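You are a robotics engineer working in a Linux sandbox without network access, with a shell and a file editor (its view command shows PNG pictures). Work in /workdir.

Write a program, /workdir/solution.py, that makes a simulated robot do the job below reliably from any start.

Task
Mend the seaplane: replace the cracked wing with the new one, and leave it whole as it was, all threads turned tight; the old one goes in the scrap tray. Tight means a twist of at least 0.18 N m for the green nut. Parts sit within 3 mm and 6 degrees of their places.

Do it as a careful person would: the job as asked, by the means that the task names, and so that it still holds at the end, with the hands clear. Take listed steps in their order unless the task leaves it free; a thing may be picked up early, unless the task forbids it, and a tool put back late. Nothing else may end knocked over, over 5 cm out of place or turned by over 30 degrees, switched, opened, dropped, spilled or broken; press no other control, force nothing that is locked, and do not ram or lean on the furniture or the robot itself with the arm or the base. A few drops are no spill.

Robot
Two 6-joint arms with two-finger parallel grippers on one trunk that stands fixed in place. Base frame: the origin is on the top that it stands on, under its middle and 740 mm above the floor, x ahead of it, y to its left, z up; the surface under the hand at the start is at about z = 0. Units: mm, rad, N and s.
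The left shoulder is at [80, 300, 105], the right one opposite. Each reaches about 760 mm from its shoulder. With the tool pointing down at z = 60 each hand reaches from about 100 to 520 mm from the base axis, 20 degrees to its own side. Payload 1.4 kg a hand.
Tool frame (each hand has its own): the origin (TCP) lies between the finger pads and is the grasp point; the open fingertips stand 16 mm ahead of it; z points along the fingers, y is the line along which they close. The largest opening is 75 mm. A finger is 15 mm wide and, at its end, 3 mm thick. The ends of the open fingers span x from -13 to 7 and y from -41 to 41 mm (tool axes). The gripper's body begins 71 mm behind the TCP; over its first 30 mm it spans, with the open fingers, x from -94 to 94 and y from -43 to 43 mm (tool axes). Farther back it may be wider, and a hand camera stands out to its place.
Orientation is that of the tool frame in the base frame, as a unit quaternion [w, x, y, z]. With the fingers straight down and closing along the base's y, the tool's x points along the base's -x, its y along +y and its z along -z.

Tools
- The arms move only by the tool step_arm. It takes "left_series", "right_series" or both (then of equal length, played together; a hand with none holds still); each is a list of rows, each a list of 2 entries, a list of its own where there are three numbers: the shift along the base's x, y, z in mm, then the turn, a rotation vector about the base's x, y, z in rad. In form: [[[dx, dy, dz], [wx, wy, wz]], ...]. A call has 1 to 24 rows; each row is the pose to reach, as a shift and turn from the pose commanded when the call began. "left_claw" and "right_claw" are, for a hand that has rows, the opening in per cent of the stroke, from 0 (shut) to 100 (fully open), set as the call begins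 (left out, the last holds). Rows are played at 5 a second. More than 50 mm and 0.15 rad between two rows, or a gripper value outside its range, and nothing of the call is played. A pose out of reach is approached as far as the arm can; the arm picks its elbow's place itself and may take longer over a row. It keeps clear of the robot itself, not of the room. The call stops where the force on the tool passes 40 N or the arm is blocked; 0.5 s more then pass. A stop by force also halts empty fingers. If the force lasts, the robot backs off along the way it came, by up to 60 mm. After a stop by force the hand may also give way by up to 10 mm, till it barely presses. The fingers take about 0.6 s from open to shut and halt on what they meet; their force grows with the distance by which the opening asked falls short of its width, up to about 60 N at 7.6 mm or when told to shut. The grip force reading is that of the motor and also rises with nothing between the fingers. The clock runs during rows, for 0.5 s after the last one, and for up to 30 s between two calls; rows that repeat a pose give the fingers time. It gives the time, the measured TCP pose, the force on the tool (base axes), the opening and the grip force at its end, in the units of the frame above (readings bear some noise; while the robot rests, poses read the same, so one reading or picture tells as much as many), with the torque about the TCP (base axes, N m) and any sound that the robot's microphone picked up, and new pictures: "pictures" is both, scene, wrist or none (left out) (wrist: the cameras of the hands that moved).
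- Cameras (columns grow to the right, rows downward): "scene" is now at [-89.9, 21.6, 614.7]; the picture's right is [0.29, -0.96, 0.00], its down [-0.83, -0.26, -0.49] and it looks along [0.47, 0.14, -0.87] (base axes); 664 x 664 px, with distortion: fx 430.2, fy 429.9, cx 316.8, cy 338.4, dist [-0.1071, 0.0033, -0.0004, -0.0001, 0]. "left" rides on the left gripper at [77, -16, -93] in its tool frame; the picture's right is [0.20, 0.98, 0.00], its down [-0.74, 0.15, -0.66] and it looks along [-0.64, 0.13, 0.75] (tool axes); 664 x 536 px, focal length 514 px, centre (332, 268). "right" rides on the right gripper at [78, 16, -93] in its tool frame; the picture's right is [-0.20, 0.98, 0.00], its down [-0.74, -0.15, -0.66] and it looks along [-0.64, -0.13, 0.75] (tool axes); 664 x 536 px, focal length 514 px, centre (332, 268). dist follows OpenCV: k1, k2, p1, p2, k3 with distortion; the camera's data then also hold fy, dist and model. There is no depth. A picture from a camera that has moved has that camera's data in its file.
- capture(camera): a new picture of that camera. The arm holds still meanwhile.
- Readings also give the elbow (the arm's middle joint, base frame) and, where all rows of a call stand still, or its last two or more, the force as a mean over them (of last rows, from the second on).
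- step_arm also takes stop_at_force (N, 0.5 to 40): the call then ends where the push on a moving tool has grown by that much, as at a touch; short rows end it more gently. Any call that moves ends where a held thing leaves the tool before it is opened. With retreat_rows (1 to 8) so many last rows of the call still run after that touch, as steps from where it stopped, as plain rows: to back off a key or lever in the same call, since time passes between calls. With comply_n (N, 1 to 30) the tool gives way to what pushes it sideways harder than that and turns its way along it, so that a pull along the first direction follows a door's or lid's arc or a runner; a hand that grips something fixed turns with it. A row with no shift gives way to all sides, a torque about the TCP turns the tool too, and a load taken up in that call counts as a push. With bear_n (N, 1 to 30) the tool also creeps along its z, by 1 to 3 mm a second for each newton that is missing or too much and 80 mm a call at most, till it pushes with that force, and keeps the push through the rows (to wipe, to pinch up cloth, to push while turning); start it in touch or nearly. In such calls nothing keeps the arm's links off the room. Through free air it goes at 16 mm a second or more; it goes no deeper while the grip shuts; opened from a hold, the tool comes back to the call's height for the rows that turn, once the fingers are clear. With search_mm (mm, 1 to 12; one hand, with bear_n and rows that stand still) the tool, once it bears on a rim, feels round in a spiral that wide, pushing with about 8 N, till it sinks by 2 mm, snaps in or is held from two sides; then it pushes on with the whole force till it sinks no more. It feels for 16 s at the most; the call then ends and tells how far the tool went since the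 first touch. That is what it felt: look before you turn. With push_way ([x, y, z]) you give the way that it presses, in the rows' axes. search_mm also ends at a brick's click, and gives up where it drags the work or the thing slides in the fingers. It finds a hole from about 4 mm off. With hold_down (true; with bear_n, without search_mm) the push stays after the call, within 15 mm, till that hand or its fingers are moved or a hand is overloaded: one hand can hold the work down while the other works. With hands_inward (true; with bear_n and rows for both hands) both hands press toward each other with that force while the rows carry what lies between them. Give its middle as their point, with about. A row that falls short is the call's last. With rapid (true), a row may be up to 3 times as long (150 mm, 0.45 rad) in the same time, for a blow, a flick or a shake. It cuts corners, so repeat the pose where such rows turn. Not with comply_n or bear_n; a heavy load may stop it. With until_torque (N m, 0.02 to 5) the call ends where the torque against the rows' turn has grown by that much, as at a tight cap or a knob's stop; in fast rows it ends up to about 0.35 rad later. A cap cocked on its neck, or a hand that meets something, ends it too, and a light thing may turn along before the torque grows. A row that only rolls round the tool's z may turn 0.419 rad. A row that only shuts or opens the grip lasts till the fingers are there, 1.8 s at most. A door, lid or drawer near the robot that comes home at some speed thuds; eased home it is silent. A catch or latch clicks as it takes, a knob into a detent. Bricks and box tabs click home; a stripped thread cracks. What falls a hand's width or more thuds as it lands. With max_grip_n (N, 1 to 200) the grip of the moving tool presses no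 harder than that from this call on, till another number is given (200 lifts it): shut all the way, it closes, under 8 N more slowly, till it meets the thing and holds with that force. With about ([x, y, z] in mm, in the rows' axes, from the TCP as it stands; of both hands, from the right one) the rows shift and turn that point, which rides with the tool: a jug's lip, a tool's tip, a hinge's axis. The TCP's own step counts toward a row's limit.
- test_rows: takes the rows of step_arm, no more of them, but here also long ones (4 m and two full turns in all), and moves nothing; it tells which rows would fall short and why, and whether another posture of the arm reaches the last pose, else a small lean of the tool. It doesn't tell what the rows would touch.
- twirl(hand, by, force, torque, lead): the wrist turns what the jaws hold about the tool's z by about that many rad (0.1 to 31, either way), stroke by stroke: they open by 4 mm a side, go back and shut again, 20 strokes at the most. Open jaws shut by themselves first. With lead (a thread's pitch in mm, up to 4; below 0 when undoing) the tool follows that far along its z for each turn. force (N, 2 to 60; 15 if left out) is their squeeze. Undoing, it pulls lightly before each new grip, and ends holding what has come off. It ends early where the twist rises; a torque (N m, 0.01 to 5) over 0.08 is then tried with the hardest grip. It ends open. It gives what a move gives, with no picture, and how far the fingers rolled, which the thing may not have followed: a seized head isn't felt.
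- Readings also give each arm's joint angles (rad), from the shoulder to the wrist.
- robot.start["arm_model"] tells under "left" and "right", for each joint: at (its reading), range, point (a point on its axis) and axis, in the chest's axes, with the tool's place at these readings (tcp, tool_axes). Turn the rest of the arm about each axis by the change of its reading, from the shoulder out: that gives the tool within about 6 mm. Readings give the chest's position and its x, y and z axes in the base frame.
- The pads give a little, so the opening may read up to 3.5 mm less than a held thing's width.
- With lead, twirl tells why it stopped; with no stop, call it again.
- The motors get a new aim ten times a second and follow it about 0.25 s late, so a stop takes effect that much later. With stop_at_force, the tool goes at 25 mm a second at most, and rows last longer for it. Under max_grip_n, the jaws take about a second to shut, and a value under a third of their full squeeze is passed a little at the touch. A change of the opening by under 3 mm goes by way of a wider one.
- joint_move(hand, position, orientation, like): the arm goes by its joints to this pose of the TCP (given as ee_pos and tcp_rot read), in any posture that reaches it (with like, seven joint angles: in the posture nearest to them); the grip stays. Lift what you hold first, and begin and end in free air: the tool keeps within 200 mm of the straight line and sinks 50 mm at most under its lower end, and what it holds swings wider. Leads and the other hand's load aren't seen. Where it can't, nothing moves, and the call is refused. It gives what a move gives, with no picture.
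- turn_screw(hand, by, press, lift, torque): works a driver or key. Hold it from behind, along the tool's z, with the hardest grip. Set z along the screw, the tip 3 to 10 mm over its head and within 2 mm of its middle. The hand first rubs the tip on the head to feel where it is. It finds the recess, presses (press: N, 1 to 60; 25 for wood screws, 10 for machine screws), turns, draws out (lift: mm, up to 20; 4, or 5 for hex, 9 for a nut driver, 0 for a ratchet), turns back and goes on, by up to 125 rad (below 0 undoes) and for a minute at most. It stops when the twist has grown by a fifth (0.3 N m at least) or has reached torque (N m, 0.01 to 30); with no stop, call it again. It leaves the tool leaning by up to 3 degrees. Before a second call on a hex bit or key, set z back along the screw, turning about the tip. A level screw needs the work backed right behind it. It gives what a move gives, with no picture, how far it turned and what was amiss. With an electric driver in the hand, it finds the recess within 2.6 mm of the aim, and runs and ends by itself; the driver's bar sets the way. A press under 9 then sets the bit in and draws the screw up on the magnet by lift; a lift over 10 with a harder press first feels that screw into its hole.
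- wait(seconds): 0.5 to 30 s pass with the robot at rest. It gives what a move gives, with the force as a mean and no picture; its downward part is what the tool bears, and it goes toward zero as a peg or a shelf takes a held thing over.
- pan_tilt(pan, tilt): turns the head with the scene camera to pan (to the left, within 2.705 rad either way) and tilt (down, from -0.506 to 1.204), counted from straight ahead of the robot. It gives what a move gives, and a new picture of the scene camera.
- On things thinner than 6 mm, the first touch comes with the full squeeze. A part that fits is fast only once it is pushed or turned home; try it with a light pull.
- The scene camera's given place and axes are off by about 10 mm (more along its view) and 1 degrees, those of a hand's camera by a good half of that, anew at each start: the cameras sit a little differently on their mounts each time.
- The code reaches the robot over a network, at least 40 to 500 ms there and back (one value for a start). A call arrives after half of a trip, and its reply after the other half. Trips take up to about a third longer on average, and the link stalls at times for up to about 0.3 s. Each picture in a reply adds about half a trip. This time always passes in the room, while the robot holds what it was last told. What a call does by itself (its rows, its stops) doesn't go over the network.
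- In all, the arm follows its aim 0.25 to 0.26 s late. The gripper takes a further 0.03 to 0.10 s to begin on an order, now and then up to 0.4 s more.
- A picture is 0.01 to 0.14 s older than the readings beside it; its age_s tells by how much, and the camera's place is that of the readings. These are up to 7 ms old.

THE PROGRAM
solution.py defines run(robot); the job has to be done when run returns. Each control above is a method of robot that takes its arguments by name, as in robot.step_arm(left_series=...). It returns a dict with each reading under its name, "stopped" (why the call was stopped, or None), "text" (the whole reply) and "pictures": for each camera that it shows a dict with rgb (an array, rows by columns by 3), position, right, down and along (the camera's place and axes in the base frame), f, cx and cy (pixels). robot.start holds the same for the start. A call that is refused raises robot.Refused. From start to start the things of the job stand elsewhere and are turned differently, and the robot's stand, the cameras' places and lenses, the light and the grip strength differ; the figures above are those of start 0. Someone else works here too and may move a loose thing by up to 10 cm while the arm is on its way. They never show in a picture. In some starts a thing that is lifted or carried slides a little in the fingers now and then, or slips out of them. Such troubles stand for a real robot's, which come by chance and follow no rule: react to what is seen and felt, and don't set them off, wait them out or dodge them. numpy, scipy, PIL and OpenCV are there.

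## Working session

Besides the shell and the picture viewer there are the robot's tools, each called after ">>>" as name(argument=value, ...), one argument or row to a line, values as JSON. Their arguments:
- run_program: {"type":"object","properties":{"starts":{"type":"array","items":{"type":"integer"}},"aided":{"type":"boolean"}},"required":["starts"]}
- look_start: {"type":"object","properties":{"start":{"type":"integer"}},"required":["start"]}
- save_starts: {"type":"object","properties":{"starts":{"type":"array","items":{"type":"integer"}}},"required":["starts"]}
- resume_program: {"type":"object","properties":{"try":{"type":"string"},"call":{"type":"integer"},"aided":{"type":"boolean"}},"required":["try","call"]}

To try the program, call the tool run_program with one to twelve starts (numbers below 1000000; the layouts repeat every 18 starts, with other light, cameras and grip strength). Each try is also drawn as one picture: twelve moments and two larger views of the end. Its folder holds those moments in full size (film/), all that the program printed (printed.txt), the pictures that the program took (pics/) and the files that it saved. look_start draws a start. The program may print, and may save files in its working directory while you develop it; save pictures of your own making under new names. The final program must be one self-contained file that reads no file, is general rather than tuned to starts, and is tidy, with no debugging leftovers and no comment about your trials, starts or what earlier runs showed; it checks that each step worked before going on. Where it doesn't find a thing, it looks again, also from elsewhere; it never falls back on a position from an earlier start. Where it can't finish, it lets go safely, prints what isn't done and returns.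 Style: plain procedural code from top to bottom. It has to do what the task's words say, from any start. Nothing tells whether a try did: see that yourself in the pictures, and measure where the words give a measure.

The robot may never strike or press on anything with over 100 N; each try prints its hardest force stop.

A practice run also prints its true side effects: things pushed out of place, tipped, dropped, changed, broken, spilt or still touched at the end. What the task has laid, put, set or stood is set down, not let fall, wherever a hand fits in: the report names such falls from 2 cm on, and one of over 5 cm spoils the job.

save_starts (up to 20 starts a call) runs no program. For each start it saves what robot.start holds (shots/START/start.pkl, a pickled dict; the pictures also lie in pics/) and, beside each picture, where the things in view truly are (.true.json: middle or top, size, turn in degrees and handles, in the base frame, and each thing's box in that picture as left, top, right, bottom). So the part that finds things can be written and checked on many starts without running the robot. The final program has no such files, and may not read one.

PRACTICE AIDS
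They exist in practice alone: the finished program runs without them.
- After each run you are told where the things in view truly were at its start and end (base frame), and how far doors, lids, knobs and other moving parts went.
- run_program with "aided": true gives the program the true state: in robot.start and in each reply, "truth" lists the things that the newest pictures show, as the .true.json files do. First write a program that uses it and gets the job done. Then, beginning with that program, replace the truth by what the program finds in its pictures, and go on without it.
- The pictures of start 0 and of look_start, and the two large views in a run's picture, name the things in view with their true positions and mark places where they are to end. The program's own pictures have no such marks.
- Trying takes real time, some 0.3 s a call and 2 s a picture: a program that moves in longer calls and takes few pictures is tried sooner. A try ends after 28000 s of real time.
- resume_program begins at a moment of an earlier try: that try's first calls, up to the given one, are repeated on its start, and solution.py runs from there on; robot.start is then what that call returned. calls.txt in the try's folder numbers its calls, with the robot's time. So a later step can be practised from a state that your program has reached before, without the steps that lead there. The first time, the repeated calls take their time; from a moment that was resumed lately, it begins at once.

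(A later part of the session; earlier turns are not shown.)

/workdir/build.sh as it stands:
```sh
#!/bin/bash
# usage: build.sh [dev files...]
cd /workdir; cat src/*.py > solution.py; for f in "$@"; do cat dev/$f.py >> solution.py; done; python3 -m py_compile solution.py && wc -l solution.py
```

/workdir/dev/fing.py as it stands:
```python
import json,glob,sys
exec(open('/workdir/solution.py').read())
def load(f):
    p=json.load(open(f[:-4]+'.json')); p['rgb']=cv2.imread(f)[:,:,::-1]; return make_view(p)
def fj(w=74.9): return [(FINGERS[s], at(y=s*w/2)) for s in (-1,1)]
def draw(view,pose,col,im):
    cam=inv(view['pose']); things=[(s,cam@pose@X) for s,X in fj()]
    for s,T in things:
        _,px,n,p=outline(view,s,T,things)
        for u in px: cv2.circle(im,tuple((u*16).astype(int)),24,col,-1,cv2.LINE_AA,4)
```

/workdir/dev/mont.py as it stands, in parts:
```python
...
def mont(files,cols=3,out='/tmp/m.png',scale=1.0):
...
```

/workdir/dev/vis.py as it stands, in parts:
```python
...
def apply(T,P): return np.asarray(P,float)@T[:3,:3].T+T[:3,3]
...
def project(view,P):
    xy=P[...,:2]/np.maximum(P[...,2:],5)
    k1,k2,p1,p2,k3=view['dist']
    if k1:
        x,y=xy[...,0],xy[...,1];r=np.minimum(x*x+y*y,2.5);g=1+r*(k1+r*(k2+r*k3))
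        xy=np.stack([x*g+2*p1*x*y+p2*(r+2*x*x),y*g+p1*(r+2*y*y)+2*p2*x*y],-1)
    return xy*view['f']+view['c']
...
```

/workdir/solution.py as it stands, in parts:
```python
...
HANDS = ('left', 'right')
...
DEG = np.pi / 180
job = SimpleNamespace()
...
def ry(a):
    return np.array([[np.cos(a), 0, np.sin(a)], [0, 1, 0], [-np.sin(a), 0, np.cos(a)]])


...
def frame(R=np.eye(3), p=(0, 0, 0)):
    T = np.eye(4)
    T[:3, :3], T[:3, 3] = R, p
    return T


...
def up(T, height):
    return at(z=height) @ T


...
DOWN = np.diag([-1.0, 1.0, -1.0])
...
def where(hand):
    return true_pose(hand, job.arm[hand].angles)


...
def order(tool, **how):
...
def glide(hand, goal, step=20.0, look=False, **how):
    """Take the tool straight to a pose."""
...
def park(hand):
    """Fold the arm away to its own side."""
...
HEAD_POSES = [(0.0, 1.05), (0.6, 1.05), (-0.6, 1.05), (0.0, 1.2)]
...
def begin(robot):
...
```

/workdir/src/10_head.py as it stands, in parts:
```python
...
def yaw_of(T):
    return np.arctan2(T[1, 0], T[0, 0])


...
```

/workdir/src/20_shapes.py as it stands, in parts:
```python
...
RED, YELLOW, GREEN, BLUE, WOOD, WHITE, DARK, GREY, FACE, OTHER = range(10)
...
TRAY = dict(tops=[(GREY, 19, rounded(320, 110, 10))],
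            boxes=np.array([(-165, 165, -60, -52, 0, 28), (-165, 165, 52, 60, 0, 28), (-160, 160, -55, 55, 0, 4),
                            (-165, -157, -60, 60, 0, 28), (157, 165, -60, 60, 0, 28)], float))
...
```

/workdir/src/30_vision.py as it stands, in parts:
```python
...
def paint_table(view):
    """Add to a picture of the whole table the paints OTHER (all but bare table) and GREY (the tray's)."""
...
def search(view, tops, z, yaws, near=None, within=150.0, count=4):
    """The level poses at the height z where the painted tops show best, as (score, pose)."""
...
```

```bash
cd /workdir && cat src/40_arm.py
```

```text
# ---------------------------------------------------------------- the arms' geometry

LOWEST = np.radians([-140, -88, -88, -176, -88, -118])
HIGHEST = np.radians([140, 118, 85, -2, 88, 118])
DOWN = np.diag([-1.0, 1.0, -1.0])
WRIST_TO_TCP = np.array([44, 0, 166.3])
UPPER_ARM, FOREARM = 264.03, np.array([245.0, 0, 60])
PLAY = 0.11 * DEG  # the first joint's backlash
FRICTION = np.radians([0.26, 0.22, 0.28, 0.3, 0.2, 0.18])  # by how much each joint trails its command
STIFFNESS = np.array([80, 80, 80, 10, 10, 10])  # of the joints, N m per rad
OPEN = 75.0
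PARKED = np.radians([35, -10, 10, -25, 0, 0])


def foot(hand):
    return np.array([60, 300 * SIDE[hand], 0.0])


def tool_pose(hand, a):
    """The tool's pose at these joint angles."""
    pitch = np.cumsum(a[1:4])
    wrist = [20, 0, 105] + ry(pitch[0]) @ [0, 0, UPPER_ARM] + ry(pitch[1]) @ FOREARM + ry(pitch[2]) @ [0, 0, -74]
    R = rz(a[0]) @ ry(pitch[2]) @ rx(a[4]) @ rz(a[5]) @ DOWN
    return frame(R, foot(hand) + rz(a[0]) @ wrist + R @ WRIST_TO_TCP)


def joints(hand, T):
    """The joint angles for a pose of the tool; beyond its reach the arm is stretched."""
    wrist = T[:3, 3] - T[:3, :3] @ WRIST_TO_TCP - foot(hand)
    swing = np.arctan2(wrist[1], wrist[0])
    M = rz(-swing) @ T[:3, :3] @ DOWN
    pitch = np.arctan2(M[0, 2], M[2, 2])
    x, z = np.hypot(*wrist[:2]) - 20 + 74 * np.sin(pitch), wrist[2] - 105 + 74 * np.cos(pitch)
    upper, fore, far = UPPER_ARM, np.linalg.norm(FOREARM), np.hypot(x, z)
    shoulder = np.arctan2(x, z) - np.arccos(np.clip((upper ** 2 + far ** 2 - fore ** 2) / (2 * upper * far), -1, 1))
    elbow = (np.arccos(np.clip((far ** 2 - upper ** 2 - fore ** 2) / (2 * upper * fore), -1, 1))
             - np.arctan2(FOREARM[0], FOREARM[2]))
    return np.array([swing, shoulder, elbow, pitch - shoulder - elbow,
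                     np.arcsin(np.clip(-M[1, 2], -1, 1)), np.arctan2(M[1, 0], M[1, 1])])


def bend(a, offsets):
    """What the true joint angles have more than the motors read: offsets and the wrist's sag."""
    return offsets - 0.6 * DEG * np.array([0, 0, 0, np.sin(a[1:4].sum()), np.sin(a[4]), 0])


def motor_angles(hand, T):
    arm = job.arm[hand]
    a = joints(hand, inv(arm.stand) @ T)
    return a - bend(a, arm.offsets)


def true_pose(hand, a):
    arm = job.arm[hand]
    return arm.stand @ tool_pose(hand, a + bend(a, arm.offsets))


def leeway(hand, a):
    """How far these angles stay from the joints' stops, a stretched elbow and the other arm's place (rad)."""
    return min((a - LOWEST).min(), (HIGHEST - a).min(), a[2] + 60 * DEG, SIDE[hand] * a[0] + 115 * DEG)


def spare(hand, T):
    return leeway(hand, motor_angles(hand, T))


def where(hand):
    return true_pose(hand, job.arm[hand].angles)


def aimed(hand):
    return true_pose(hand, job.arm[hand].aim)


def give(hand, a, force, moment=(0, 0, 0)):
    """By how much the soft joints yield to a load on the tool."""
    T = tool_pose(hand, a)
    nudged = [tool_pose(hand, a + 0.001 * axis) for axis in np.eye(6)]
    return np.array([(X - T)[:3, 3] @ force + 1000 * turn_of(X[:3, :3] @ T[:3, :3].T) @ moment
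                     for X in nudged]) / STIFFNESS


def pressing(hand, T, force):
    """The motor angles to aim at so that the arm, held at T, pushes straight down with this force."""
    a = motor_angles(hand, T)
    return a - give(hand, a, (0, 0, force))


def sag(hand, weight):
    """By how much the tool, where it is now, sinks under this weight."""
    a = job.arm[hand].angles
    return (tool_pose(hand, a) - tool_pose(hand, a + give(hand, a, (0, 0, -weight))))[2, 3]


def hand_points(width):
    """Points on the fingers and the gripper's body (tool frame), and the room that each needs."""
    points = []
    for z, back, thick in ((16, -5, 3), (6, -15, 5), (-8, -28, 8), (-22, -40, 14), (-38, -55, 20), (-55, -70, 25)):
        for side in (-1, 1):
            points += [[x, side * (width / 2 + 4), z] for x in np.linspace(back, 6, 2 + int(-back / 14))]
            points += [[6, side * (width / 2 + thick), z], [6, side * width / 2, z]]
    points += [[x, y, z] for x in np.linspace(-94, 94, 13) for y in np.linspace(-45, 45, 7) for z in (-71, -110)]
    points += [[x, y, -160] for x in (-100, -44, 20, 94) for y in (-55, 0, 55)]
    points = np.array(points)
    return points, 10 * ramp(points[:, 2], 0, -50)


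def shape_points(shape):
    return np.array([[x, y, z] for x0, x1, y0, y1, z0, z1 in shape['boxes']
                     for x in np.linspace(x0, x1, 2 + int((x1 - x0) / 12)) for y in (y0, 0, y1) for z in (z0, z1)])


def distance(points, but=()):
    """Each point's distance from the nearest known thing."""
    nearest = np.full(len(points), 1000.0)
    for name, pose in job.pose.items():
        if name not in but:
            local, boxes = apply(inv(pose), points)[:, None], SHAPES[name]['boxes']
            beyond = np.maximum(boxes[:, 0::2] - local, local - boxes[:, 1::2])
            nearest = np.minimum(nearest, (np.linalg.norm(np.maximum(beyond, 0), axis=2)
                                           + np.minimum(beyond.max(2), 0)).min(1))
    return nearest


def clearance(hand, T, points, need=0.0, but=()):
    """The least room that points of a hand's tool frame have to spare at the pose T."""
    points = apply(T, points)
    return (np.minimum(distance(points, [*but, f'{hand} arm']), points[:, 2]) - need).min()


# ---------------------------------------------------------------- moving

def take_in(reply):
    """Note a reply's readings."""
    job.now = reply
    for hand in HANDS:
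        arm, side = job.arm[hand], SIDE[hand]
        q, (w, x, y, z) = reply[hand + '_joint angles'], reply[hand + '_tcp_rot']
        by_joints = tool_pose(hand, np.array([-side * q[0], q[1], q[3] - np.pi / 2, q[4] - np.pi / 2,
                                              side * (q[5] - np.pi / 2), side * q[6]]))
        read = blend(frame(Rotation.from_quat([x, y, z, w]).as_matrix()), by_joints, 0.5)
        read[:3, 3] = reply[hand + '_ee_pos']
        angles = joints(hand, read)
        angles[0] = np.clip(arm.angles[0], angles[0] - PLAY, angles[0] + PLAY)
        arm.angles, arm.width = angles, reply[hand + '_grip_width']
    return reply


def find_aim(hand):
    """Reckon from the load that the arm feels where it would come to rest if it were free."""
    arm = job.arm[hand]
    arm.aim = arm.angles - give(hand, arm.angles, job.now[hand + '_force'], job.now[hand + '_moment'])
    arm.ahead = np.zeros(6)


def order(tool, **how):
    try:
        return take_in(getattr(job.robot, tool)(**how))
    except job.robot.Refused as refusal:
        for hand in HANDS:
            find_aim(hand)
        raise Stuck(f'the robot refused a call: {refusal}')


def next_rows(hand, path, longest):
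    """Take the rows for one call off the front of a path of motor angles.

    Each joint is sent a little ahead of its aim, against its friction.
    """
    arm, rows = job.arm[hand], []
    start = last = tool_pose(hand, arm.aim + arm.ahead)
    while path and len(rows) < 24 and gap(start, last)[1] < 2.6:
        step = path[0] - arm.aim
        ahead = arm.ahead + ramp(np.abs(step), 0, 0.08 * DEG) * (FRICTION * np.sign(step) - arm.ahead)
        T = tool_pose(hand, path[0] + ahead)
        far, angle = gap(last, T)
        if far > 45 or angle > longest:
            path.insert(0, arm.aim + step / 2)
            continue
        rows.append([(T[:3, 3] - start[:3, 3]).tolist(), turn_of(T[:3, :3] @ start[:3, :3].T).tolist()])
        arm.aim, arm.ahead, last = path.pop(0), ahead, T
    return rows


def play_rows(hand, path, width=None, touching=False, look=False, **how):
    """Move through a list of motor angles, one a row; tells whether it stopped or fell short.

    In free air the next move sets out from where the arm came to rest. While it is `touching`,
    the aim stays as it is, so that the arm presses no harder from call to call.
    """
    arm, path, stopped, slipped = job.arm[hand], list(path), False, False
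    if width is not None:
        how[hand + '_claw'] = float(np.clip(100 * width / OPEN, 0, 100))
    while path and not stopped and not slipped:
        how[hand + '_series'] = next_rows(hand, path, 0.44 if how.get('rapid') else 0.147)
        reply = order('step_arm', pictures='wrist' if look and not path else 'none', **how)
        far, angle = gap(where(hand), aimed(hand))
        stopped = bool(reply['stopped']) or far > (45 if touching else 30) or angle > 20 * DEG
        slipped = arm.load and arm.width < arm.span - 6
    if stopped or (not touching and far > 5 and np.linalg.norm(job.now[hand + '_force']) > 6):
        find_aim(hand)
    elif not touching:
        behind = np.clip(arm.aim - arm.angles, -0.3 * DEG, 0.3 * DEG)
        arm.aim, arm.ahead = arm.angles, np.clip(arm.ahead + 0.6 * behind, -DEG, DEG)
    if slipped:
        job.pose[arm.load] = where(hand) @ arm.grip
        raise Lost(arm.load)
    return stopped


def glide(hand, goal, step=20.0, look=False, **how):
    """Take the tool straight to a pose."""
    here = aimed(hand)
    far, angle = gap(here, goal)
    count = int(max(far / step, angle / 0.1)) + 1
    path = [motor_angles(hand, blend(here, goal, (k + 1) / count)) for k in range(count)]
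    return play_rows(hand, path + path[-1:] * look, look=look, **how)


def settle(hand, goal, within=0.7, tries=6):
    """Correct until the tool has come to a pose, against the joints' friction."""
    for _ in range(tries):
        far, angle = gap(where(hand), goal)
        if far < within and angle < within * 0.7 * DEG:
            return True
        if glide(hand, goal, 8.0):
            break
    return False


def set_jaws(hand, width, **how):
    return play_rows(hand, [job.arm[hand].aim] * 3, width, **how)


def swing_path(hand, corners):
    """Motor angles in short steps through the given ones."""
    path = []
    for a, b in zip(corners, corners[1:]):
        poses = [tool_pose(hand, a + (b - a) * t) for t in np.linspace(0, 1, 9)]
        far, angle = 8 * np.max([gap(A, B) for A, B in zip(poses, poses[1:])], axis=0)
        count = int(max(far / 25, angle / 0.1)) + 1
        path += [a + (b - a) * (k + 1) / count for k in range(count)]
    return path


def raised(hand, T, rise):
    """A pose above T. Where the wrist could not follow otherwise, it leans outward about the held part's foot."""
    arm, T = job.arm[hand], up(T, rise)
    pivot = apply(T, apply(arm.grip, [0, 0, -height_of(arm.load)]) if arm.load else [0, 0, 16])
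    axis = at(*pivot, motor_angles(hand, T)[0])
    for _ in range(30):
        over = motor_angles(hand, T)[3] - HIGHEST[3] + 3 * DEG
        if over < 0.3 * DEG:
            break
        T = axis @ frame(ry(-min(over, 2 * DEG))) @ inv(axis) @ T
    return T


def back_off(hand, rise):
    glide(hand, raised(hand, where(hand), rise), 12.0)


def routes(hand, goal):
    """Ways to a pose as lists of motor angles, the short ones first: up and aside, across, and down again."""
    def corners(T):
        swing, found = motor_angles(hand, T)[0], [(0, [])]
        for rise, (out, forward) in product((0, 35, 75, 125, 185), ((0, 0), (70, 0), (0, 70), (-90, 0))):
            a = motor_angles(hand, raised(hand, at(forward + out * np.cos(swing), out * np.sin(swing)) @ T, rise))
            if (rise or out or forward) and leeway(hand, a) > -2 * DEG:
                found.append((rise + abs(out) + forward, [a]))
        return found

    for (_, first), (_, last) in sorted(product(corners(aimed(hand)), corners(goal)), key=lambda w: w[0][0] + w[1][0]):
        yield swing_path(hand, [job.arm[hand].aim] + first + last + [motor_angles(hand, goal)])


def free_way(hand, goal, width):
    """The shortest way to a pose on which the hand, and what it holds, keeps clear of the things on the table."""
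    arm, here = job.arm[hand], where(hand)
    points, need = hand_points(max(arm.width, width or 0))
    if arm.load:
        carried = apply(arm.grip, shape_points(SHAPES[arm.load]))
        points, need = np.vstack([points, carried]), np.r_[need, np.zeros(len(carried))]
    room = [clearance(hand, T, points, need, [arm.load]) for T in (here, goal)]
    best, most = None, -15.0
    for path in routes(hand, goal):
        worst = 0.0
        for a in path[:-1]:
            T = true_pose(hand, a)
            wanted = min(25, room[0] - 1 + 0.2 * gap(T, here)[0], room[1] - 1 + 0.2 * gap(T, goal)[0])
            worst = min(worst, clearance(hand, T, points, need, [arm.load]) - wanted)
            if worst <= most:
                break
        if worst > most:
            best, most = path, worst
        if most == 0:
            break
    if best is None:
        raise Stuck(f'the {hand} hand has no free way')
    return best


def travel(hand, goal, width=None, look=False):
    """Take the tool to a pose in free air, with the other arm folded away."""
    for other in HANDS:
        if other != hand:
            park(other)
    job.arm[hand].parked = False
    for _ in range(3):
        path = free_way(hand, goal, width)
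        if not play_rows(hand, path + path[-1:] * look, width, look=look):
            return
        back_off(hand, 50)
    raise Stuck(f'the {hand} arm is blocked')


def park(hand):
    """Fold the arm away to its own side."""
    if not job.arm[hand].parked:
        for arm in job.arm.values():
            arm.parked = True
        travel(hand, true_pose(hand, PARKED * [SIDE[hand], 1, 1, 1, 1, 1]))
        job.arm[hand].parked = True


def park_both():
    for hand in HANDS:
        park(hand)
```

```bash
cd /workdir && cp -r src dev/src_041 && cp solution.py dev/solution_041.py && cat > dev/scenes.py <<'E'


def run(robot):
    begin(robot)
    for hand in HANDS:
        glide(hand, frame(ry(-30 * DEG) @ DOWN, up(where(hand), 95)[:3, 3] - [30, 0, 0]))
        job.arm[hand].parked = False
        park(hand)
    for head in HEAD_POSES[:3]:
        order('pan_tilt', pan=head[0], tilt=head[1])
E
./build.sh scenes
```

```text
2276 solution.py
```

>>> run_program(
  starts=[400,401,402,403,404,405,406,407,408,409,410,411],
  aided=true,
)

```text
start 400: the program ran to its end; ended at 13 s after 7 calls; force stops 0; side effects: none; picture: runs/042_start400/film.png
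truly, at the start (base frame, mm): seaplane body middle [233.0, -64.0, 70.0], turned -126.0 degrees; new wing middle [189.0, 152.0, 19.0], turned 7.0 degrees; cabin block middle [206.0, -45.0, 100.0], turned -126.0 degrees; yellow wing middle [206.0, -45.0, 123.0], turned -126.0 degrees; green nut middle [226.0, -18.0, 136.0], turned -126.0 degrees; green nut middle [187.0, -71.0, 136.0], turned -126.0 degrees; cracked wing middle [206.0, -45.0, 77.0], turned -126.0 degrees; scrap top [305.0, -320.0, 4.0], turned -90.0 degrees; scrap tray middle [305.0, -320.0, 14.0], turned -90.0 degrees; wing rest middle [189.0, 152.0, 7.0], turned -83.0 degrees; seaplane leaflet middle [606.0, -68.0, 133.0], turned -89.0 degrees
truly, at the end (base frame, mm): seaplane body middle [233.0, -64.0, 70.0], turned -126.0 degrees; new wing middle [189.0, 152.0, 19.0], turned 7.0 degrees; cabin block middle [206.0, -45.0, 100.0], turned -126.0 degrees; yellow wing middle [206.0, -45.0, 123.0], turned -126.0 degrees; green nut middle [226.0, -18.0, 136.0], turned -126.0 degrees; green nut middle [187.0, -71.0, 136.0], turned -126.0 degrees; cracked wing middle [206.0, -45.0, 77.0], turned -126.0 degrees; scrap top [305.0, -320.0, 4.0], turned -90.0 degrees; scrap tray middle [305.0, -320.0, 14.0], turned -90.0 degrees; wing rest middle [189.0, 152.0, 7.0], turned -83.0 degrees

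start 401: the program ran to its end; ended at 13 s after 7 calls; force stops 0; side effects: none; picture: runs/042_start401/film.png
truly, at the start (base frame, mm): seaplane body middle [333.0, -14.0, 70.0], turned -112.0 degrees; new wing middle [229.0, 175.0, 19.0], turned 2.0 degrees; cabin block middle [302.0, -1.0, 100.0], turned -112.0 degrees; yellow wing middle [302.0, -1.0, 123.0], turned -112.0 degrees; green nut middle [315.0, 29.0, 136.0], turned -112.0 degrees; green nut middle [290.0, -32.0, 136.0], turned -112.0 degrees; cracked wing middle [302.0, -1.0, 77.0], turned -112.0 degrees; scrap top [355.0, -270.0, 4.0], turned -90.0 degrees; scrap tray middle [355.0, -270.0, 14.0], turned -90.0 degrees; wing rest middle [229.0, 175.0, 7.0], turned -88.0 degrees; seaplane leaflet middle [625.0, 29.0, 133.0], turned -88.0 degrees
truly, at the end (base frame, mm): seaplane body middle [333.0, -14.0, 70.0], turned -112.0 degrees; new wing middle [229.0, 175.0, 19.0], turned 2.0 degrees; cabin block middle [302.0, -1.0, 100.0], turned -112.0 degrees; yellow wing middle [302.0, -1.0, 123.0], turned -112.0 degrees; green nut middle [315.0, 29.0, 136.0], turned -112.0 degrees; green nut middle [290.0, -32.0, 136.0], turned -112.0 degrees; cracked wing middle [302.0, -1.0, 77.0], turned -112.0 degrees; scrap top [355.0, -270.0, 4.0], turned -90.0 degrees; scrap tray middle [355.0, -270.0, 14.0], turned -90.0 degrees; wing rest middle [229.0, 175.0, 7.0], turned -88.0 degrees

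start 402: the program ran to its end; ended at 12 s after 7 calls; force stops 0; side effects: none; picture: runs/042_start402/film.png
truly, at the start (base frame, mm): seaplane body middle [251.0, 22.0, 70.0], turned -93.0 degrees; new wing middle [248.0, 197.0, 19.0], turned -21.0 degrees; cabin block middle [217.0, 24.0, 100.0], turned -93.0 degrees; yellow wing middle [217.0, 24.0, 123.0], turned -93.0 degrees; green nut middle [219.0, 57.0, 136.0], turned -93.0 degrees; green nut middle [215.0, -9.0, 136.0], turned -93.0 degrees; cracked wing middle [217.0, 24.0, 77.0], turned -93.0 degrees; scrap top [355.0, -270.0, 4.0], turned -90.0 degrees; scrap tray middle [355.0, -270.0, 14.0], turned -90.0 degrees; wing rest middle [248.0, 197.0, 7.0], turned -111.0 degrees; seaplane leaflet middle [642.0, -26.0, 133.0], turned -89.0 degrees
truly, at the end (base frame, mm): seaplane body middle [251.0, 22.0, 70.0], turned -93.0 degrees; new wing middle [248.0, 197.0, 19.0], turned -21.0 degrees; cabin block middle [217.0, 24.0, 100.0], turned -93.0 degrees; yellow wing middle [217.0, 24.0, 123.0], turned -93.0 degrees; green nut middle [219.0, 57.0, 136.0], turned -93.0 degrees; green nut middle [215.0, -9.0, 136.0], turned -93.0 degrees; cracked wing middle [217.0, 24.0, 77.0], turned -93.0 degrees; scrap top [355.0, -270.0, 4.0], turned -90.0 degrees; scrap tray middle [355.0, -270.0, 14.0], turned -90.0 degrees; wing rest middle [248.0, 197.0, 7.0], turned -111.0 degrees

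start 403: the program ran to its end; ended at 13 s after 7 calls; force stops 0; side effects: none; picture: runs/042_start403/film.png
truly, at the start (base frame, mm): seaplane body middle [349.0, 31.0, 70.0], turned -63.0 degrees; new wing middle [294.0, 267.0, 19.0], turned -14.0 degrees; cabin block middle [319.0, 16.0, 100.0], turned -63.0 degrees; yellow wing middle [319.0, 16.0, 123.0], turned -63.0 degrees; green nut middle [304.0, 46.0, 136.0], turned -63.0 degrees; green nut middle [334.0, -13.0, 136.0], turned -63.0 degrees; cracked wing middle [319.0, 16.0, 77.0], turned -63.0 degrees; scrap top [355.0, -170.0, 4.0], turned -90.0 degrees; wing rest middle [294.0, 267.0, 7.0], turned -104.0 degrees; scrap tray middle [355.0, -170.0, 14.0], turned -90.0 degrees; seaplane leaflet middle [638.0, 88.0, 133.0], turned -89.0 degrees
truly, at the end (base frame, mm): seaplane body middle [349.0, 31.0, 70.0], turned -63.0 degrees; new wing middle [294.0, 267.0, 19.0], turned -14.0 degrees; cabin block middle [319.0, 16.0, 100.0], turned -63.0 degrees; yellow wing middle [319.0, 16.0, 123.0], turned -63.0 degrees; green nut middle [304.0, 46.0, 136.0], turned -63.0 degrees; green nut middle [334.0, -13.0, 136.0], turned -63.0 degrees; cracked wing middle [319.0, 16.0, 77.0], turned -63.0 degrees; scrap top [355.0, -170.0, 4.0], turned -90.0 degrees; wing rest middle [294.0, 267.0, 7.0], turned -104.0 degrees; scrap tray middle [355.0, -170.0, 14.0], turned -90.0 degrees

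start 404: the program ran to its end; ended at 13 s after 7 calls; force stops 0; side effects: none; picture: runs/042_start404/film.png
truly, at the start (base frame, mm): seaplane body middle [279.0, -62.0, 70.0], turned -116.0 degrees; new wing middle [223.0, 144.0, 19.0], turned 6.0 degrees; cabin block middle [249.0, -47.0, 100.0], turned -116.0 degrees; yellow wing middle [249.0, -47.0, 123.0], turned -116.0 degrees; green nut middle [264.0, -18.0, 136.0], turned -116.0 degrees; green nut middle [234.0, -77.0, 136.0], turned -116.0 degrees; cracked wing middle [249.0, -47.0, 77.0], turned -116.0 degrees; scrap top [355.0, -270.0, 4.0], turned -90.0 degrees; scrap tray middle [355.0, -270.0, 14.0], turned -90.0 degrees; wing rest middle [223.0, 144.0, 7.0], turned -84.0 degrees; seaplane leaflet middle [615.0, 67.0, 133.0], turned -82.0 degrees
truly, at the end (base frame, mm): seaplane body middle [279.0, -62.0, 70.0], turned -116.0 degrees; new wing middle [223.0, 144.0, 19.0], turned 6.0 degrees; cabin block middle [249.0, -47.0, 100.0], turned -116.0 degrees; yellow wing middle [249.0, -47.0, 123.0], turned -116.0 degrees; green nut middle [264.0, -18.0, 136.0], turned -116.0 degrees; green nut middle [234.0, -77.0, 136.0], turned -116.0 degrees; cracked wing middle [249.0, -47.0, 77.0], turned -116.0 degrees; scrap top [355.0, -270.0, 4.0], turned -90.0 degrees; scrap tray middle [355.0, -270.0, 14.0], turned -90.0 degrees; wing rest middle [223.0, 144.0, 7.0], turned -84.0 degrees

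start 405: the program ran to its end; ended at 14 s after 7 calls; force stops 0; side effects: none; picture: runs/042_start405/film.png
truly, at the start (base frame, mm): seaplane body middle [285.0, 0.0, 70.0], turned -76.0 degrees; new wing middle [325.0, 165.0, 19.0], turned 8.0 degrees; cabin block middle [253.0, -8.0, 100.0], turned -76.0 degrees; yellow wing middle [253.0, -8.0, 123.0], turned -76.0 degrees; green nut middle [245.0, 24.0, 136.0], turned -76.0 degrees; green nut middle [261.0, -40.0, 136.0], turned -76.0 degrees; cracked wing middle [253.0, -8.0, 77.0], turned -76.0 degrees; scrap top [355.0, -270.0, 4.0], turned -90.0 degrees; scrap tray middle [355.0, -270.0, 14.0], turned -90.0 degrees; wing rest middle [325.0, 165.0, 7.0], turned -82.0 degrees; seaplane leaflet middle [637.0, -55.0, 133.0], turned -90.0 degrees
truly, at the end (base frame, mm): seaplane body middle [285.0, 0.0, 70.0], turned -76.0 degrees; new wing middle [325.0, 165.0, 19.0], turned 8.0 degrees; cabin block middle [253.0, -8.0, 100.0], turned -76.0 degrees; yellow wing middle [253.0, -8.0, 123.0], turned -76.0 degrees; green nut middle [245.0, 24.0, 136.0], turned -76.0 degrees; green nut middle [261.0, -40.0, 136.0], turned -76.0 degrees; cracked wing middle [253.0, -8.0, 77.0], turned -76.0 degrees; scrap top [355.0, -270.0, 4.0], turned -90.0 degrees; scrap tray middle [355.0, -270.0, 14.0], turned -90.0 degrees; wing rest middle [325.0, 165.0, 7.0], turned -82.0 degrees

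start 406: the program ran to its end; ended at 12 s after 7 calls; force stops 0; side effects: none; picture: runs/042_start406/film.png
truly, at the start (base frame, mm): seaplane body middle [210.0, 30.0, 70.0], turned -93.0 degrees; new wing middle [326.0, 206.0, 19.0], turned -18.0 degrees; cabin block middle [177.0, 32.0, 100.0], turned -93.0 degrees; yellow wing middle [177.0, 32.0, 123.0], turned -93.0 degrees; green nut middle [179.0, 65.0, 136.0], turned -93.0 degrees; green nut middle [175.0, -1.0, 136.0], turned -93.0 degrees; cracked wing middle [177.0, 32.0, 77.0], turned -93.0 degrees; scrap top [355.0, -270.0, 4.0], turned -90.0 degrees; scrap tray middle [355.0, -270.0, 14.0], turned -90.0 degrees; wing rest middle [326.0, 206.0, 7.0], turned -108.0 degrees; seaplane leaflet middle [604.0, 52.0, 133.0], turned -95.0 degrees
truly, at the end (base frame, mm): seaplane body middle [210.0, 30.0, 70.0], turned -93.0 degrees; new wing middle [326.0, 206.0, 19.0], turned -18.0 degrees; cabin block middle [177.0, 32.0, 100.0], turned -93.0 degrees; yellow wing middle [177.0, 32.0, 123.0], turned -93.0 degrees; green nut middle [179.0, 65.0, 136.0], turned -93.0 degrees; green nut middle [175.0, -1.0, 136.0], turned -93.0 degrees; cracked wing middle [177.0, 32.0, 77.0], turned -93.0 degrees; scrap top [355.0, -270.0, 4.0], turned -90.0 degrees; scrap tray middle [355.0, -270.0, 14.0], turned -90.0 degrees; wing rest middle [326.0, 206.0, 7.0], turned -108.0 degrees

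start 407: the program ran to its end; ended at 15 s after 7 calls; force stops 0; side effects: none; picture: runs/042_start407/film.png
truly, at the start (base frame, mm): seaplane body middle [197.0, 64.0, 70.0], turned -93.0 degrees; new wing middle [376.0, 278.0, 19.0], turned -7.0 degrees; cabin block middle [164.0, 66.0, 100.0], turned -93.0 degrees; yellow wing middle [164.0, 66.0, 123.0], turned -93.0 degrees; green nut middle [166.0, 99.0, 136.0], turned -93.0 degrees; green nut middle [162.0, 33.0, 136.0], turned -93.0 degrees; cracked wing middle [164.0, 66.0, 77.0], turned -93.0 degrees; scrap top [355.0, -170.0, 4.0], turned -90.0 degrees; wing rest middle [376.0, 278.0, 7.0], turned -97.0 degrees; scrap tray middle [355.0, -170.0, 14.0], turned -90.0 degrees; seaplane leaflet middle [637.0, 100.0, 133.0], turned -92.0 degrees
truly, at the end (base frame, mm): seaplane body middle [197.0, 64.0, 70.0], turned -93.0 degrees; new wing middle [376.0, 278.0, 19.0], turned -7.0 degrees; cabin block middle [164.0, 66.0, 100.0], turned -93.0 degrees; yellow wing middle [164.0, 66.0, 123.0], turned -93.0 degrees; green nut middle [166.0, 99.0, 136.0], turned -93.0 degrees; green nut middle [162.0, 33.0, 136.0], turned -93.0 degrees; cracked wing middle [164.0, 66.0, 77.0], turned -93.0 degrees; scrap top [355.0, -170.0, 4.0], turned -90.0 degrees; wing rest middle [376.0, 278.0, 7.0], turned -97.0 degrees; scrap tray middle [355.0, -170.0, 14.0], turned -90.0 degrees

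start 408: the program ran to its end; ended at 13 s after 7 calls; force stops 0; side effects: none; picture: runs/042_start408/film.png
truly, at the start (base frame, mm): seaplane body middle [197.0, 22.0, 70.0], turned -103.0 degrees; new wing middle [300.0, 247.0, 19.0], turned 9.0 degrees; cabin block middle [165.0, 29.0, 100.0], turned -103.0 degrees; yellow wing middle [165.0, 29.0, 123.0], turned -103.0 degrees; green nut middle [172.0, 62.0, 136.0], turned -103.0 degrees; green nut middle [157.0, -3.0, 136.0], turned -103.0 degrees; cracked wing middle [165.0, 29.0, 77.0], turned -103.0 degrees; scrap top [305.0, -220.0, 4.0], turned -90.0 degrees; wing rest middle [300.0, 247.0, 7.0], turned -81.0 degrees; scrap tray middle [305.0, -220.0, 14.0], turned -90.0 degrees; seaplane leaflet middle [564.0, 129.0, 133.0], turned -88.0 degrees
truly, at the end (base frame, mm): seaplane body middle [197.0, 22.0, 70.0], turned -103.0 degrees; new wing middle [300.0, 247.0, 19.0], turned 9.0 degrees; cabin block middle [165.0, 29.0, 100.0], turned -103.0 degrees; yellow wing middle [165.0, 29.0, 123.0], turned -103.0 degrees; green nut middle [172.0, 62.0, 136.0], turned -103.0 degrees; green nut middle [157.0, -3.0, 136.0], turned -103.0 degrees; cracked wing middle [165.0, 29.0, 77.0], turned -103.0 degrees; scrap top [305.0, -220.0, 4.0], turned -90.0 degrees; wing rest middle [300.0, 247.0, 7.0], turned -81.0 degrees; scrap tray middle [305.0, -220.0, 14.0], turned -90.0 degrees; seaplane leaflet middle [564.0, 129.0, 133.0], turned -88.0 degrees

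start 409: the program ran to its end; ended at 13 s after 7 calls; force stops 0; side effects: none; picture: runs/042_start409/film.png
truly, at the start (base frame, mm): seaplane body middle [334.0, 79.0, 70.0], turned -95.0 degrees; new wing middle [271.0, 227.0, 19.0], turned 5.0 degrees; cabin block middle [301.0, 82.0, 100.0], turned -95.0 degrees; yellow wing middle [301.0, 82.0, 123.0], turned -95.0 degrees; green nut middle [304.0, 115.0, 136.0], turned -95.0 degrees; green nut middle [298.0, 50.0, 136.0], turned -95.0 degrees; cracked wing middle [301.0, 82.0, 77.0], turned -95.0 degrees; scrap top [355.0, -170.0, 4.0], turned -90.0 degrees; scrap tray middle [355.0, -170.0, 14.0], turned -90.0 degrees; wing rest middle [271.0, 227.0, 7.0], turned -85.0 degrees; seaplane leaflet middle [614.0, 165.0, 133.0], turned -98.0 degrees
truly, at the end (base frame, mm): seaplane body middle [334.0, 79.0, 70.0], turned -95.0 degrees; new wing middle [271.0, 227.0, 19.0], turned 5.0 degrees; cabin block middle [301.0, 82.0, 100.0], turned -95.0 degrees; yellow wing middle [301.0, 82.0, 123.0], turned -95.0 degrees; green nut middle [304.0, 115.0, 136.0], turned -95.0 degrees; green nut middle [298.0, 50.0, 136.0], turned -95.0 degrees; cracked wing middle [301.0, 82.0, 77.0], turned -95.0 degrees; scrap top [355.0, -170.0, 4.0], turned -90.0 degrees; wing rest middle [271.0, 227.0, 7.0], turned -85.0 degrees; scrap tray middle [355.0, -170.0, 14.0], turned -90.0 degrees

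start 410: the program ran to its end; ended at 15 s after 7 calls; force stops 0; side effects: none; picture: runs/042_start410/film.png
truly, at the start (base frame, mm): seaplane body middle [295.0, 88.0, 70.0], turned -55.0 degrees; new wing middle [300.0, 299.0, 19.0], turned -9.0 degrees; cabin block middle [267.0, 69.0, 100.0], turned -55.0 degrees; yellow wing middle [267.0, 69.0, 123.0], turned -55.0 degrees; green nut middle [248.0, 96.0, 136.0], turned -55.0 degrees; green nut middle [286.0, 42.0, 136.0], turned -55.0 degrees; cracked wing middle [267.0, 69.0, 77.0], turned -55.0 degrees; scrap top [355.0, -170.0, 4.0], turned -90.0 degrees; wing rest middle [300.0, 299.0, 7.0], turned -99.0 degrees; scrap tray middle [355.0, -170.0, 14.0], turned -90.0 degrees; seaplane leaflet middle [651.0, 123.0, 133.0], turned -89.0 degrees
truly, at the end (base frame, mm): seaplane body middle [295.0, 88.0, 70.0], turned -55.0 degrees; new wing middle [300.0, 299.0, 19.0], turned -9.0 degrees; cabin block middle [267.0, 69.0, 100.0], turned -55.0 degrees; yellow wing middle [267.0, 69.0, 123.0], turned -55.0 degrees; green nut middle [248.0, 96.0, 136.0], turned -55.0 degrees; green nut middle [286.0, 42.0, 136.0], turned -55.0 degrees; cracked wing middle [267.0, 69.0, 77.0], turned -55.0 degrees; scrap top [355.0, -170.0, 4.0], turned -90.0 degrees; wing rest middle [300.0, 299.0, 7.0], turned -99.0 degrees; scrap tray middle [355.0, -170.0, 14.0], turned -90.0 degrees

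start 411: the program ran to its end; ended at 14 s after 7 calls; force stops 0; side effects: none; picture: runs/042_start411/film.png
truly, at the start (base frame, mm): seaplane body middle [384.0, -106.0, 70.0], turned -101.0 degrees; new wing middle [221.0, 155.0, 19.0], turned 0.0 degrees; cabin block middle [352.0, -100.0, 100.0], turned -101.0 degrees; yellow wing middle [352.0, -100.0, 123.0], turned -101.0 degrees; green nut middle [358.0, -67.0, 136.0], turned -101.0 degrees; green nut middle [346.0, -132.0, 136.0], turned -101.0 degrees; cracked wing middle [352.0, -100.0, 77.0], turned -101.0 degrees; scrap top [355.0, -270.0, 4.0], turned -90.0 degrees; scrap tray middle [355.0, -270.0, 14.0], turned -90.0 degrees; wing rest middle [221.0, 155.0, 7.0], turned -90.0 degrees; seaplane leaflet middle [646.0, -41.0, 133.0], turned -94.0 degrees
truly, at the end (base frame, mm): seaplane body middle [384.0, -106.0, 70.0], turned -101.0 degrees; new wing middle [221.0, 155.0, 19.0], turned 0.0 degrees; cabin block middle [352.0, -100.0, 100.0], turned -101.0 degrees; yellow wing middle [352.0, -100.0, 123.0], turned -101.0 degrees; green nut middle [358.0, -67.0, 136.0], turned -101.0 degrees; green nut middle [346.0, -132.0, 136.0], turned -101.0 degrees; cracked wing middle [352.0, -100.0, 77.0], turned -101.0 degrees; scrap top [355.0, -270.0, 4.0], turned -90.0 degrees; scrap tray middle [355.0, -270.0, 14.0], turned -90.0 degrees; wing rest middle [221.0, 155.0, 7.0], turned -90.0 degrees
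```

```bash
cd /workdir && ./build.sh && ls runs/042_start400/pics && cat dev/mont.py && cat > /tmp/a.py <<'E'
exec(open('/workdir/dev/fing.py').read())
fs=sorted(glob.glob('/workdir/runs/042_start400/pics/*scene.png'))
ims=[]
for f in (fs[1],fs[3]):
    v=load(f); paint_table(v)
    ims.append(np.hstack([(v['rgb'][:,:,::-1]*255).astype(np.uint8), np.dstack([(v['paint'][GREY]*255).astype(np.uint8)]*3)]))
    print(f,[(round(s,2),T[:2,3],round(yaw_of(T)/DEG)) for s,T in search(v, TRAY['tops'], 0, np.arange(-90, 90, 2) * DEG, (330, -150), 330, 3)])
cv2.imwrite('/tmp/m.png',np.vstack(ims))
E
python3 /tmp/a.py
```

```text
2266 solution.py
000_left.json
000_left.png
000_right.json
000_right.png
000_scene.json
000_scene.png
006_scene.json
006_scene.png
007_scene.json
007_scene.png
008_scene.json
008_scene.png
import sys,cv2,numpy as np
def mont(files,cols=3,out='/tmp/m.png',scale=1.0):
    ims=[cv2.imread(f) if isinstance(f,str) else f for f in files]
    if scale!=1: ims=[cv2.resize(i,None,fx=scale,fy=scale,interpolation=cv2.INTER_AREA if scale<1 else cv2.INTER_CUBIC) for i in ims]
    H=max(i.shape[0] for i in ims);W=max(i.shape[1] for i in ims)
    rows=(len(ims)+cols-1)//cols
    o=np.zeros((rows*H,min(cols,len(ims))*W,3),np.uint8)
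    for k,i in enumerate(ims):
        i=i.copy()
        if isinstance(files[k],str): cv2.putText(i,files[k].split('/')[-1][:-4],(4,16),0,0.5,(255,0,255),1)
        o[k//cols*H:k//cols*H+i.shape[0],k%cols*W:k%cols*W+i.shape[1]]=i
    cv2.imwrite(out,o)
if __name__=='__main__':
    mont(sys.argv[3:],int(sys.argv[1]),scale=float(sys.argv[2]))
/workdir/runs/042_start400/pics/006_scene.png [(0.6, array([ 437.5, -325. ]), -40), (0.59, array([ 422.5, -345. ]), -24), (0.57, array([ 177.5, -315. ]), -10)]
/workdir/runs/042_start400/pics/008_scene.png [(0.58, array([ 417.5, -337.5]), -24), (0.57, array([ 320. , -307.5]), 10), (0.56, array([ 175., -290.]), -16)]
```

View /tmp/m.png

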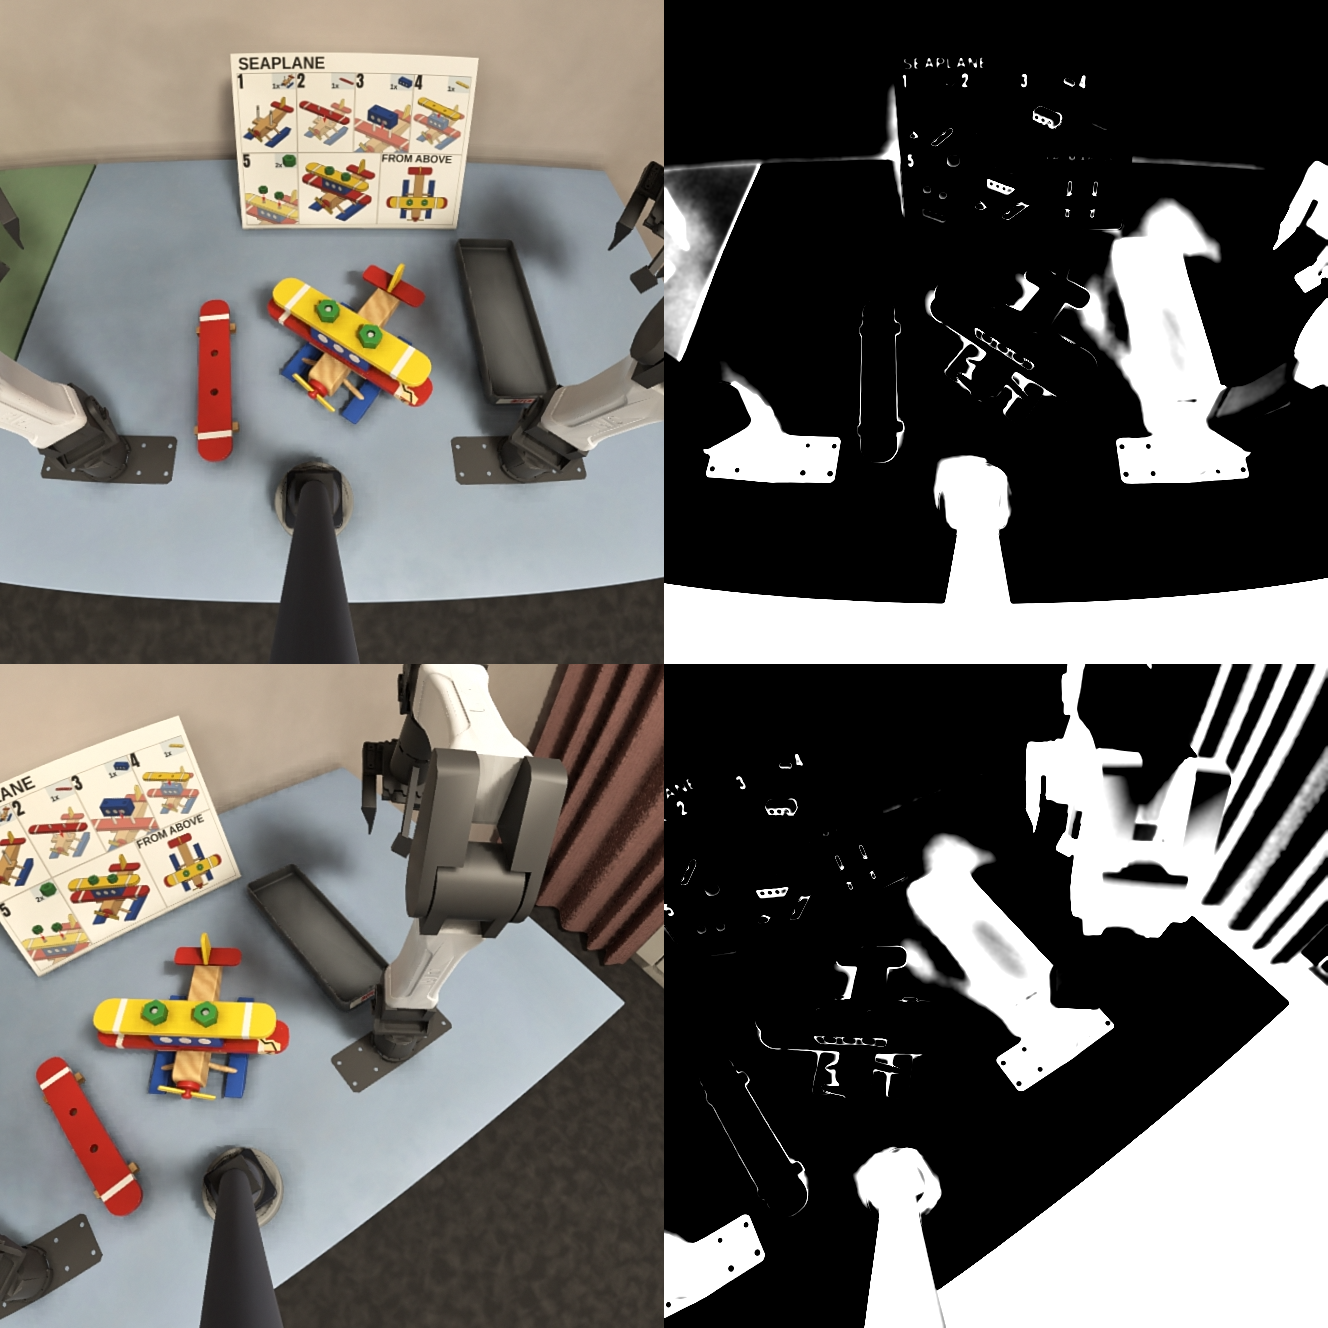

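```bash
cd /workdir && cat > dev/traydata.py <<'E'
exec(open('/workdir/dev/fing.py').read())
import pickle,re,os
def truth_of(start):
    t=json.load(open(f'/workdir/shots/{start%18}/pics/000_scene.true.json'))['things']
    g=lambda n:[x for x in t if x['name']==n][0]
    return g('scrap tray'),g('cabin block')
def items():
    out=[]
    for d in sorted(glob.glob('/workdir/runs/04[23]_start*')):
        s=int(d.split('start')[1])
        for f in sorted(glob.glob(d+'/pics/*scene.png'))[1:]: out.append((s,f))
    for s in range(58): out.append((s,f'/workdir/shots/{s}/pics/000_scene.png'))
    return out
E
cat > /tmp/a.py <<'E'
exec(open('/workdir/dev/traydata.py').read())
sys.path.insert(0,'/workdir/dev'); from mont import mont
ims=[]
for s,f in items():
    if not (f.endswith('006_scene.png') or (s<58 and s%5==0)): continue
    v=load(f); t,_=truth_of(s); x,y=t['centre'][:2]
    X,Y=np.meshgrid(np.arange(x-210,x+210,1.25),np.arange(y+110,y-110,-1.25))
    px=project(v,apply(inv(v['pose']),np.stack([X,Y,np.full(X.shape,28.)],-1))).astype(np.float32)
    im=cv2.remap((v['rgb'][:,:,::-1]*255).astype(np.uint8),px[...,0],px[...,1],cv2.INTER_CUBIC)
    cv2.putText(im,str(s),(4,16),0,0.5,(255,0,255),1); ims.append(im)
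mont(ims,4)
E
python3 /tmp/a.py
```

```text
(no output)
```

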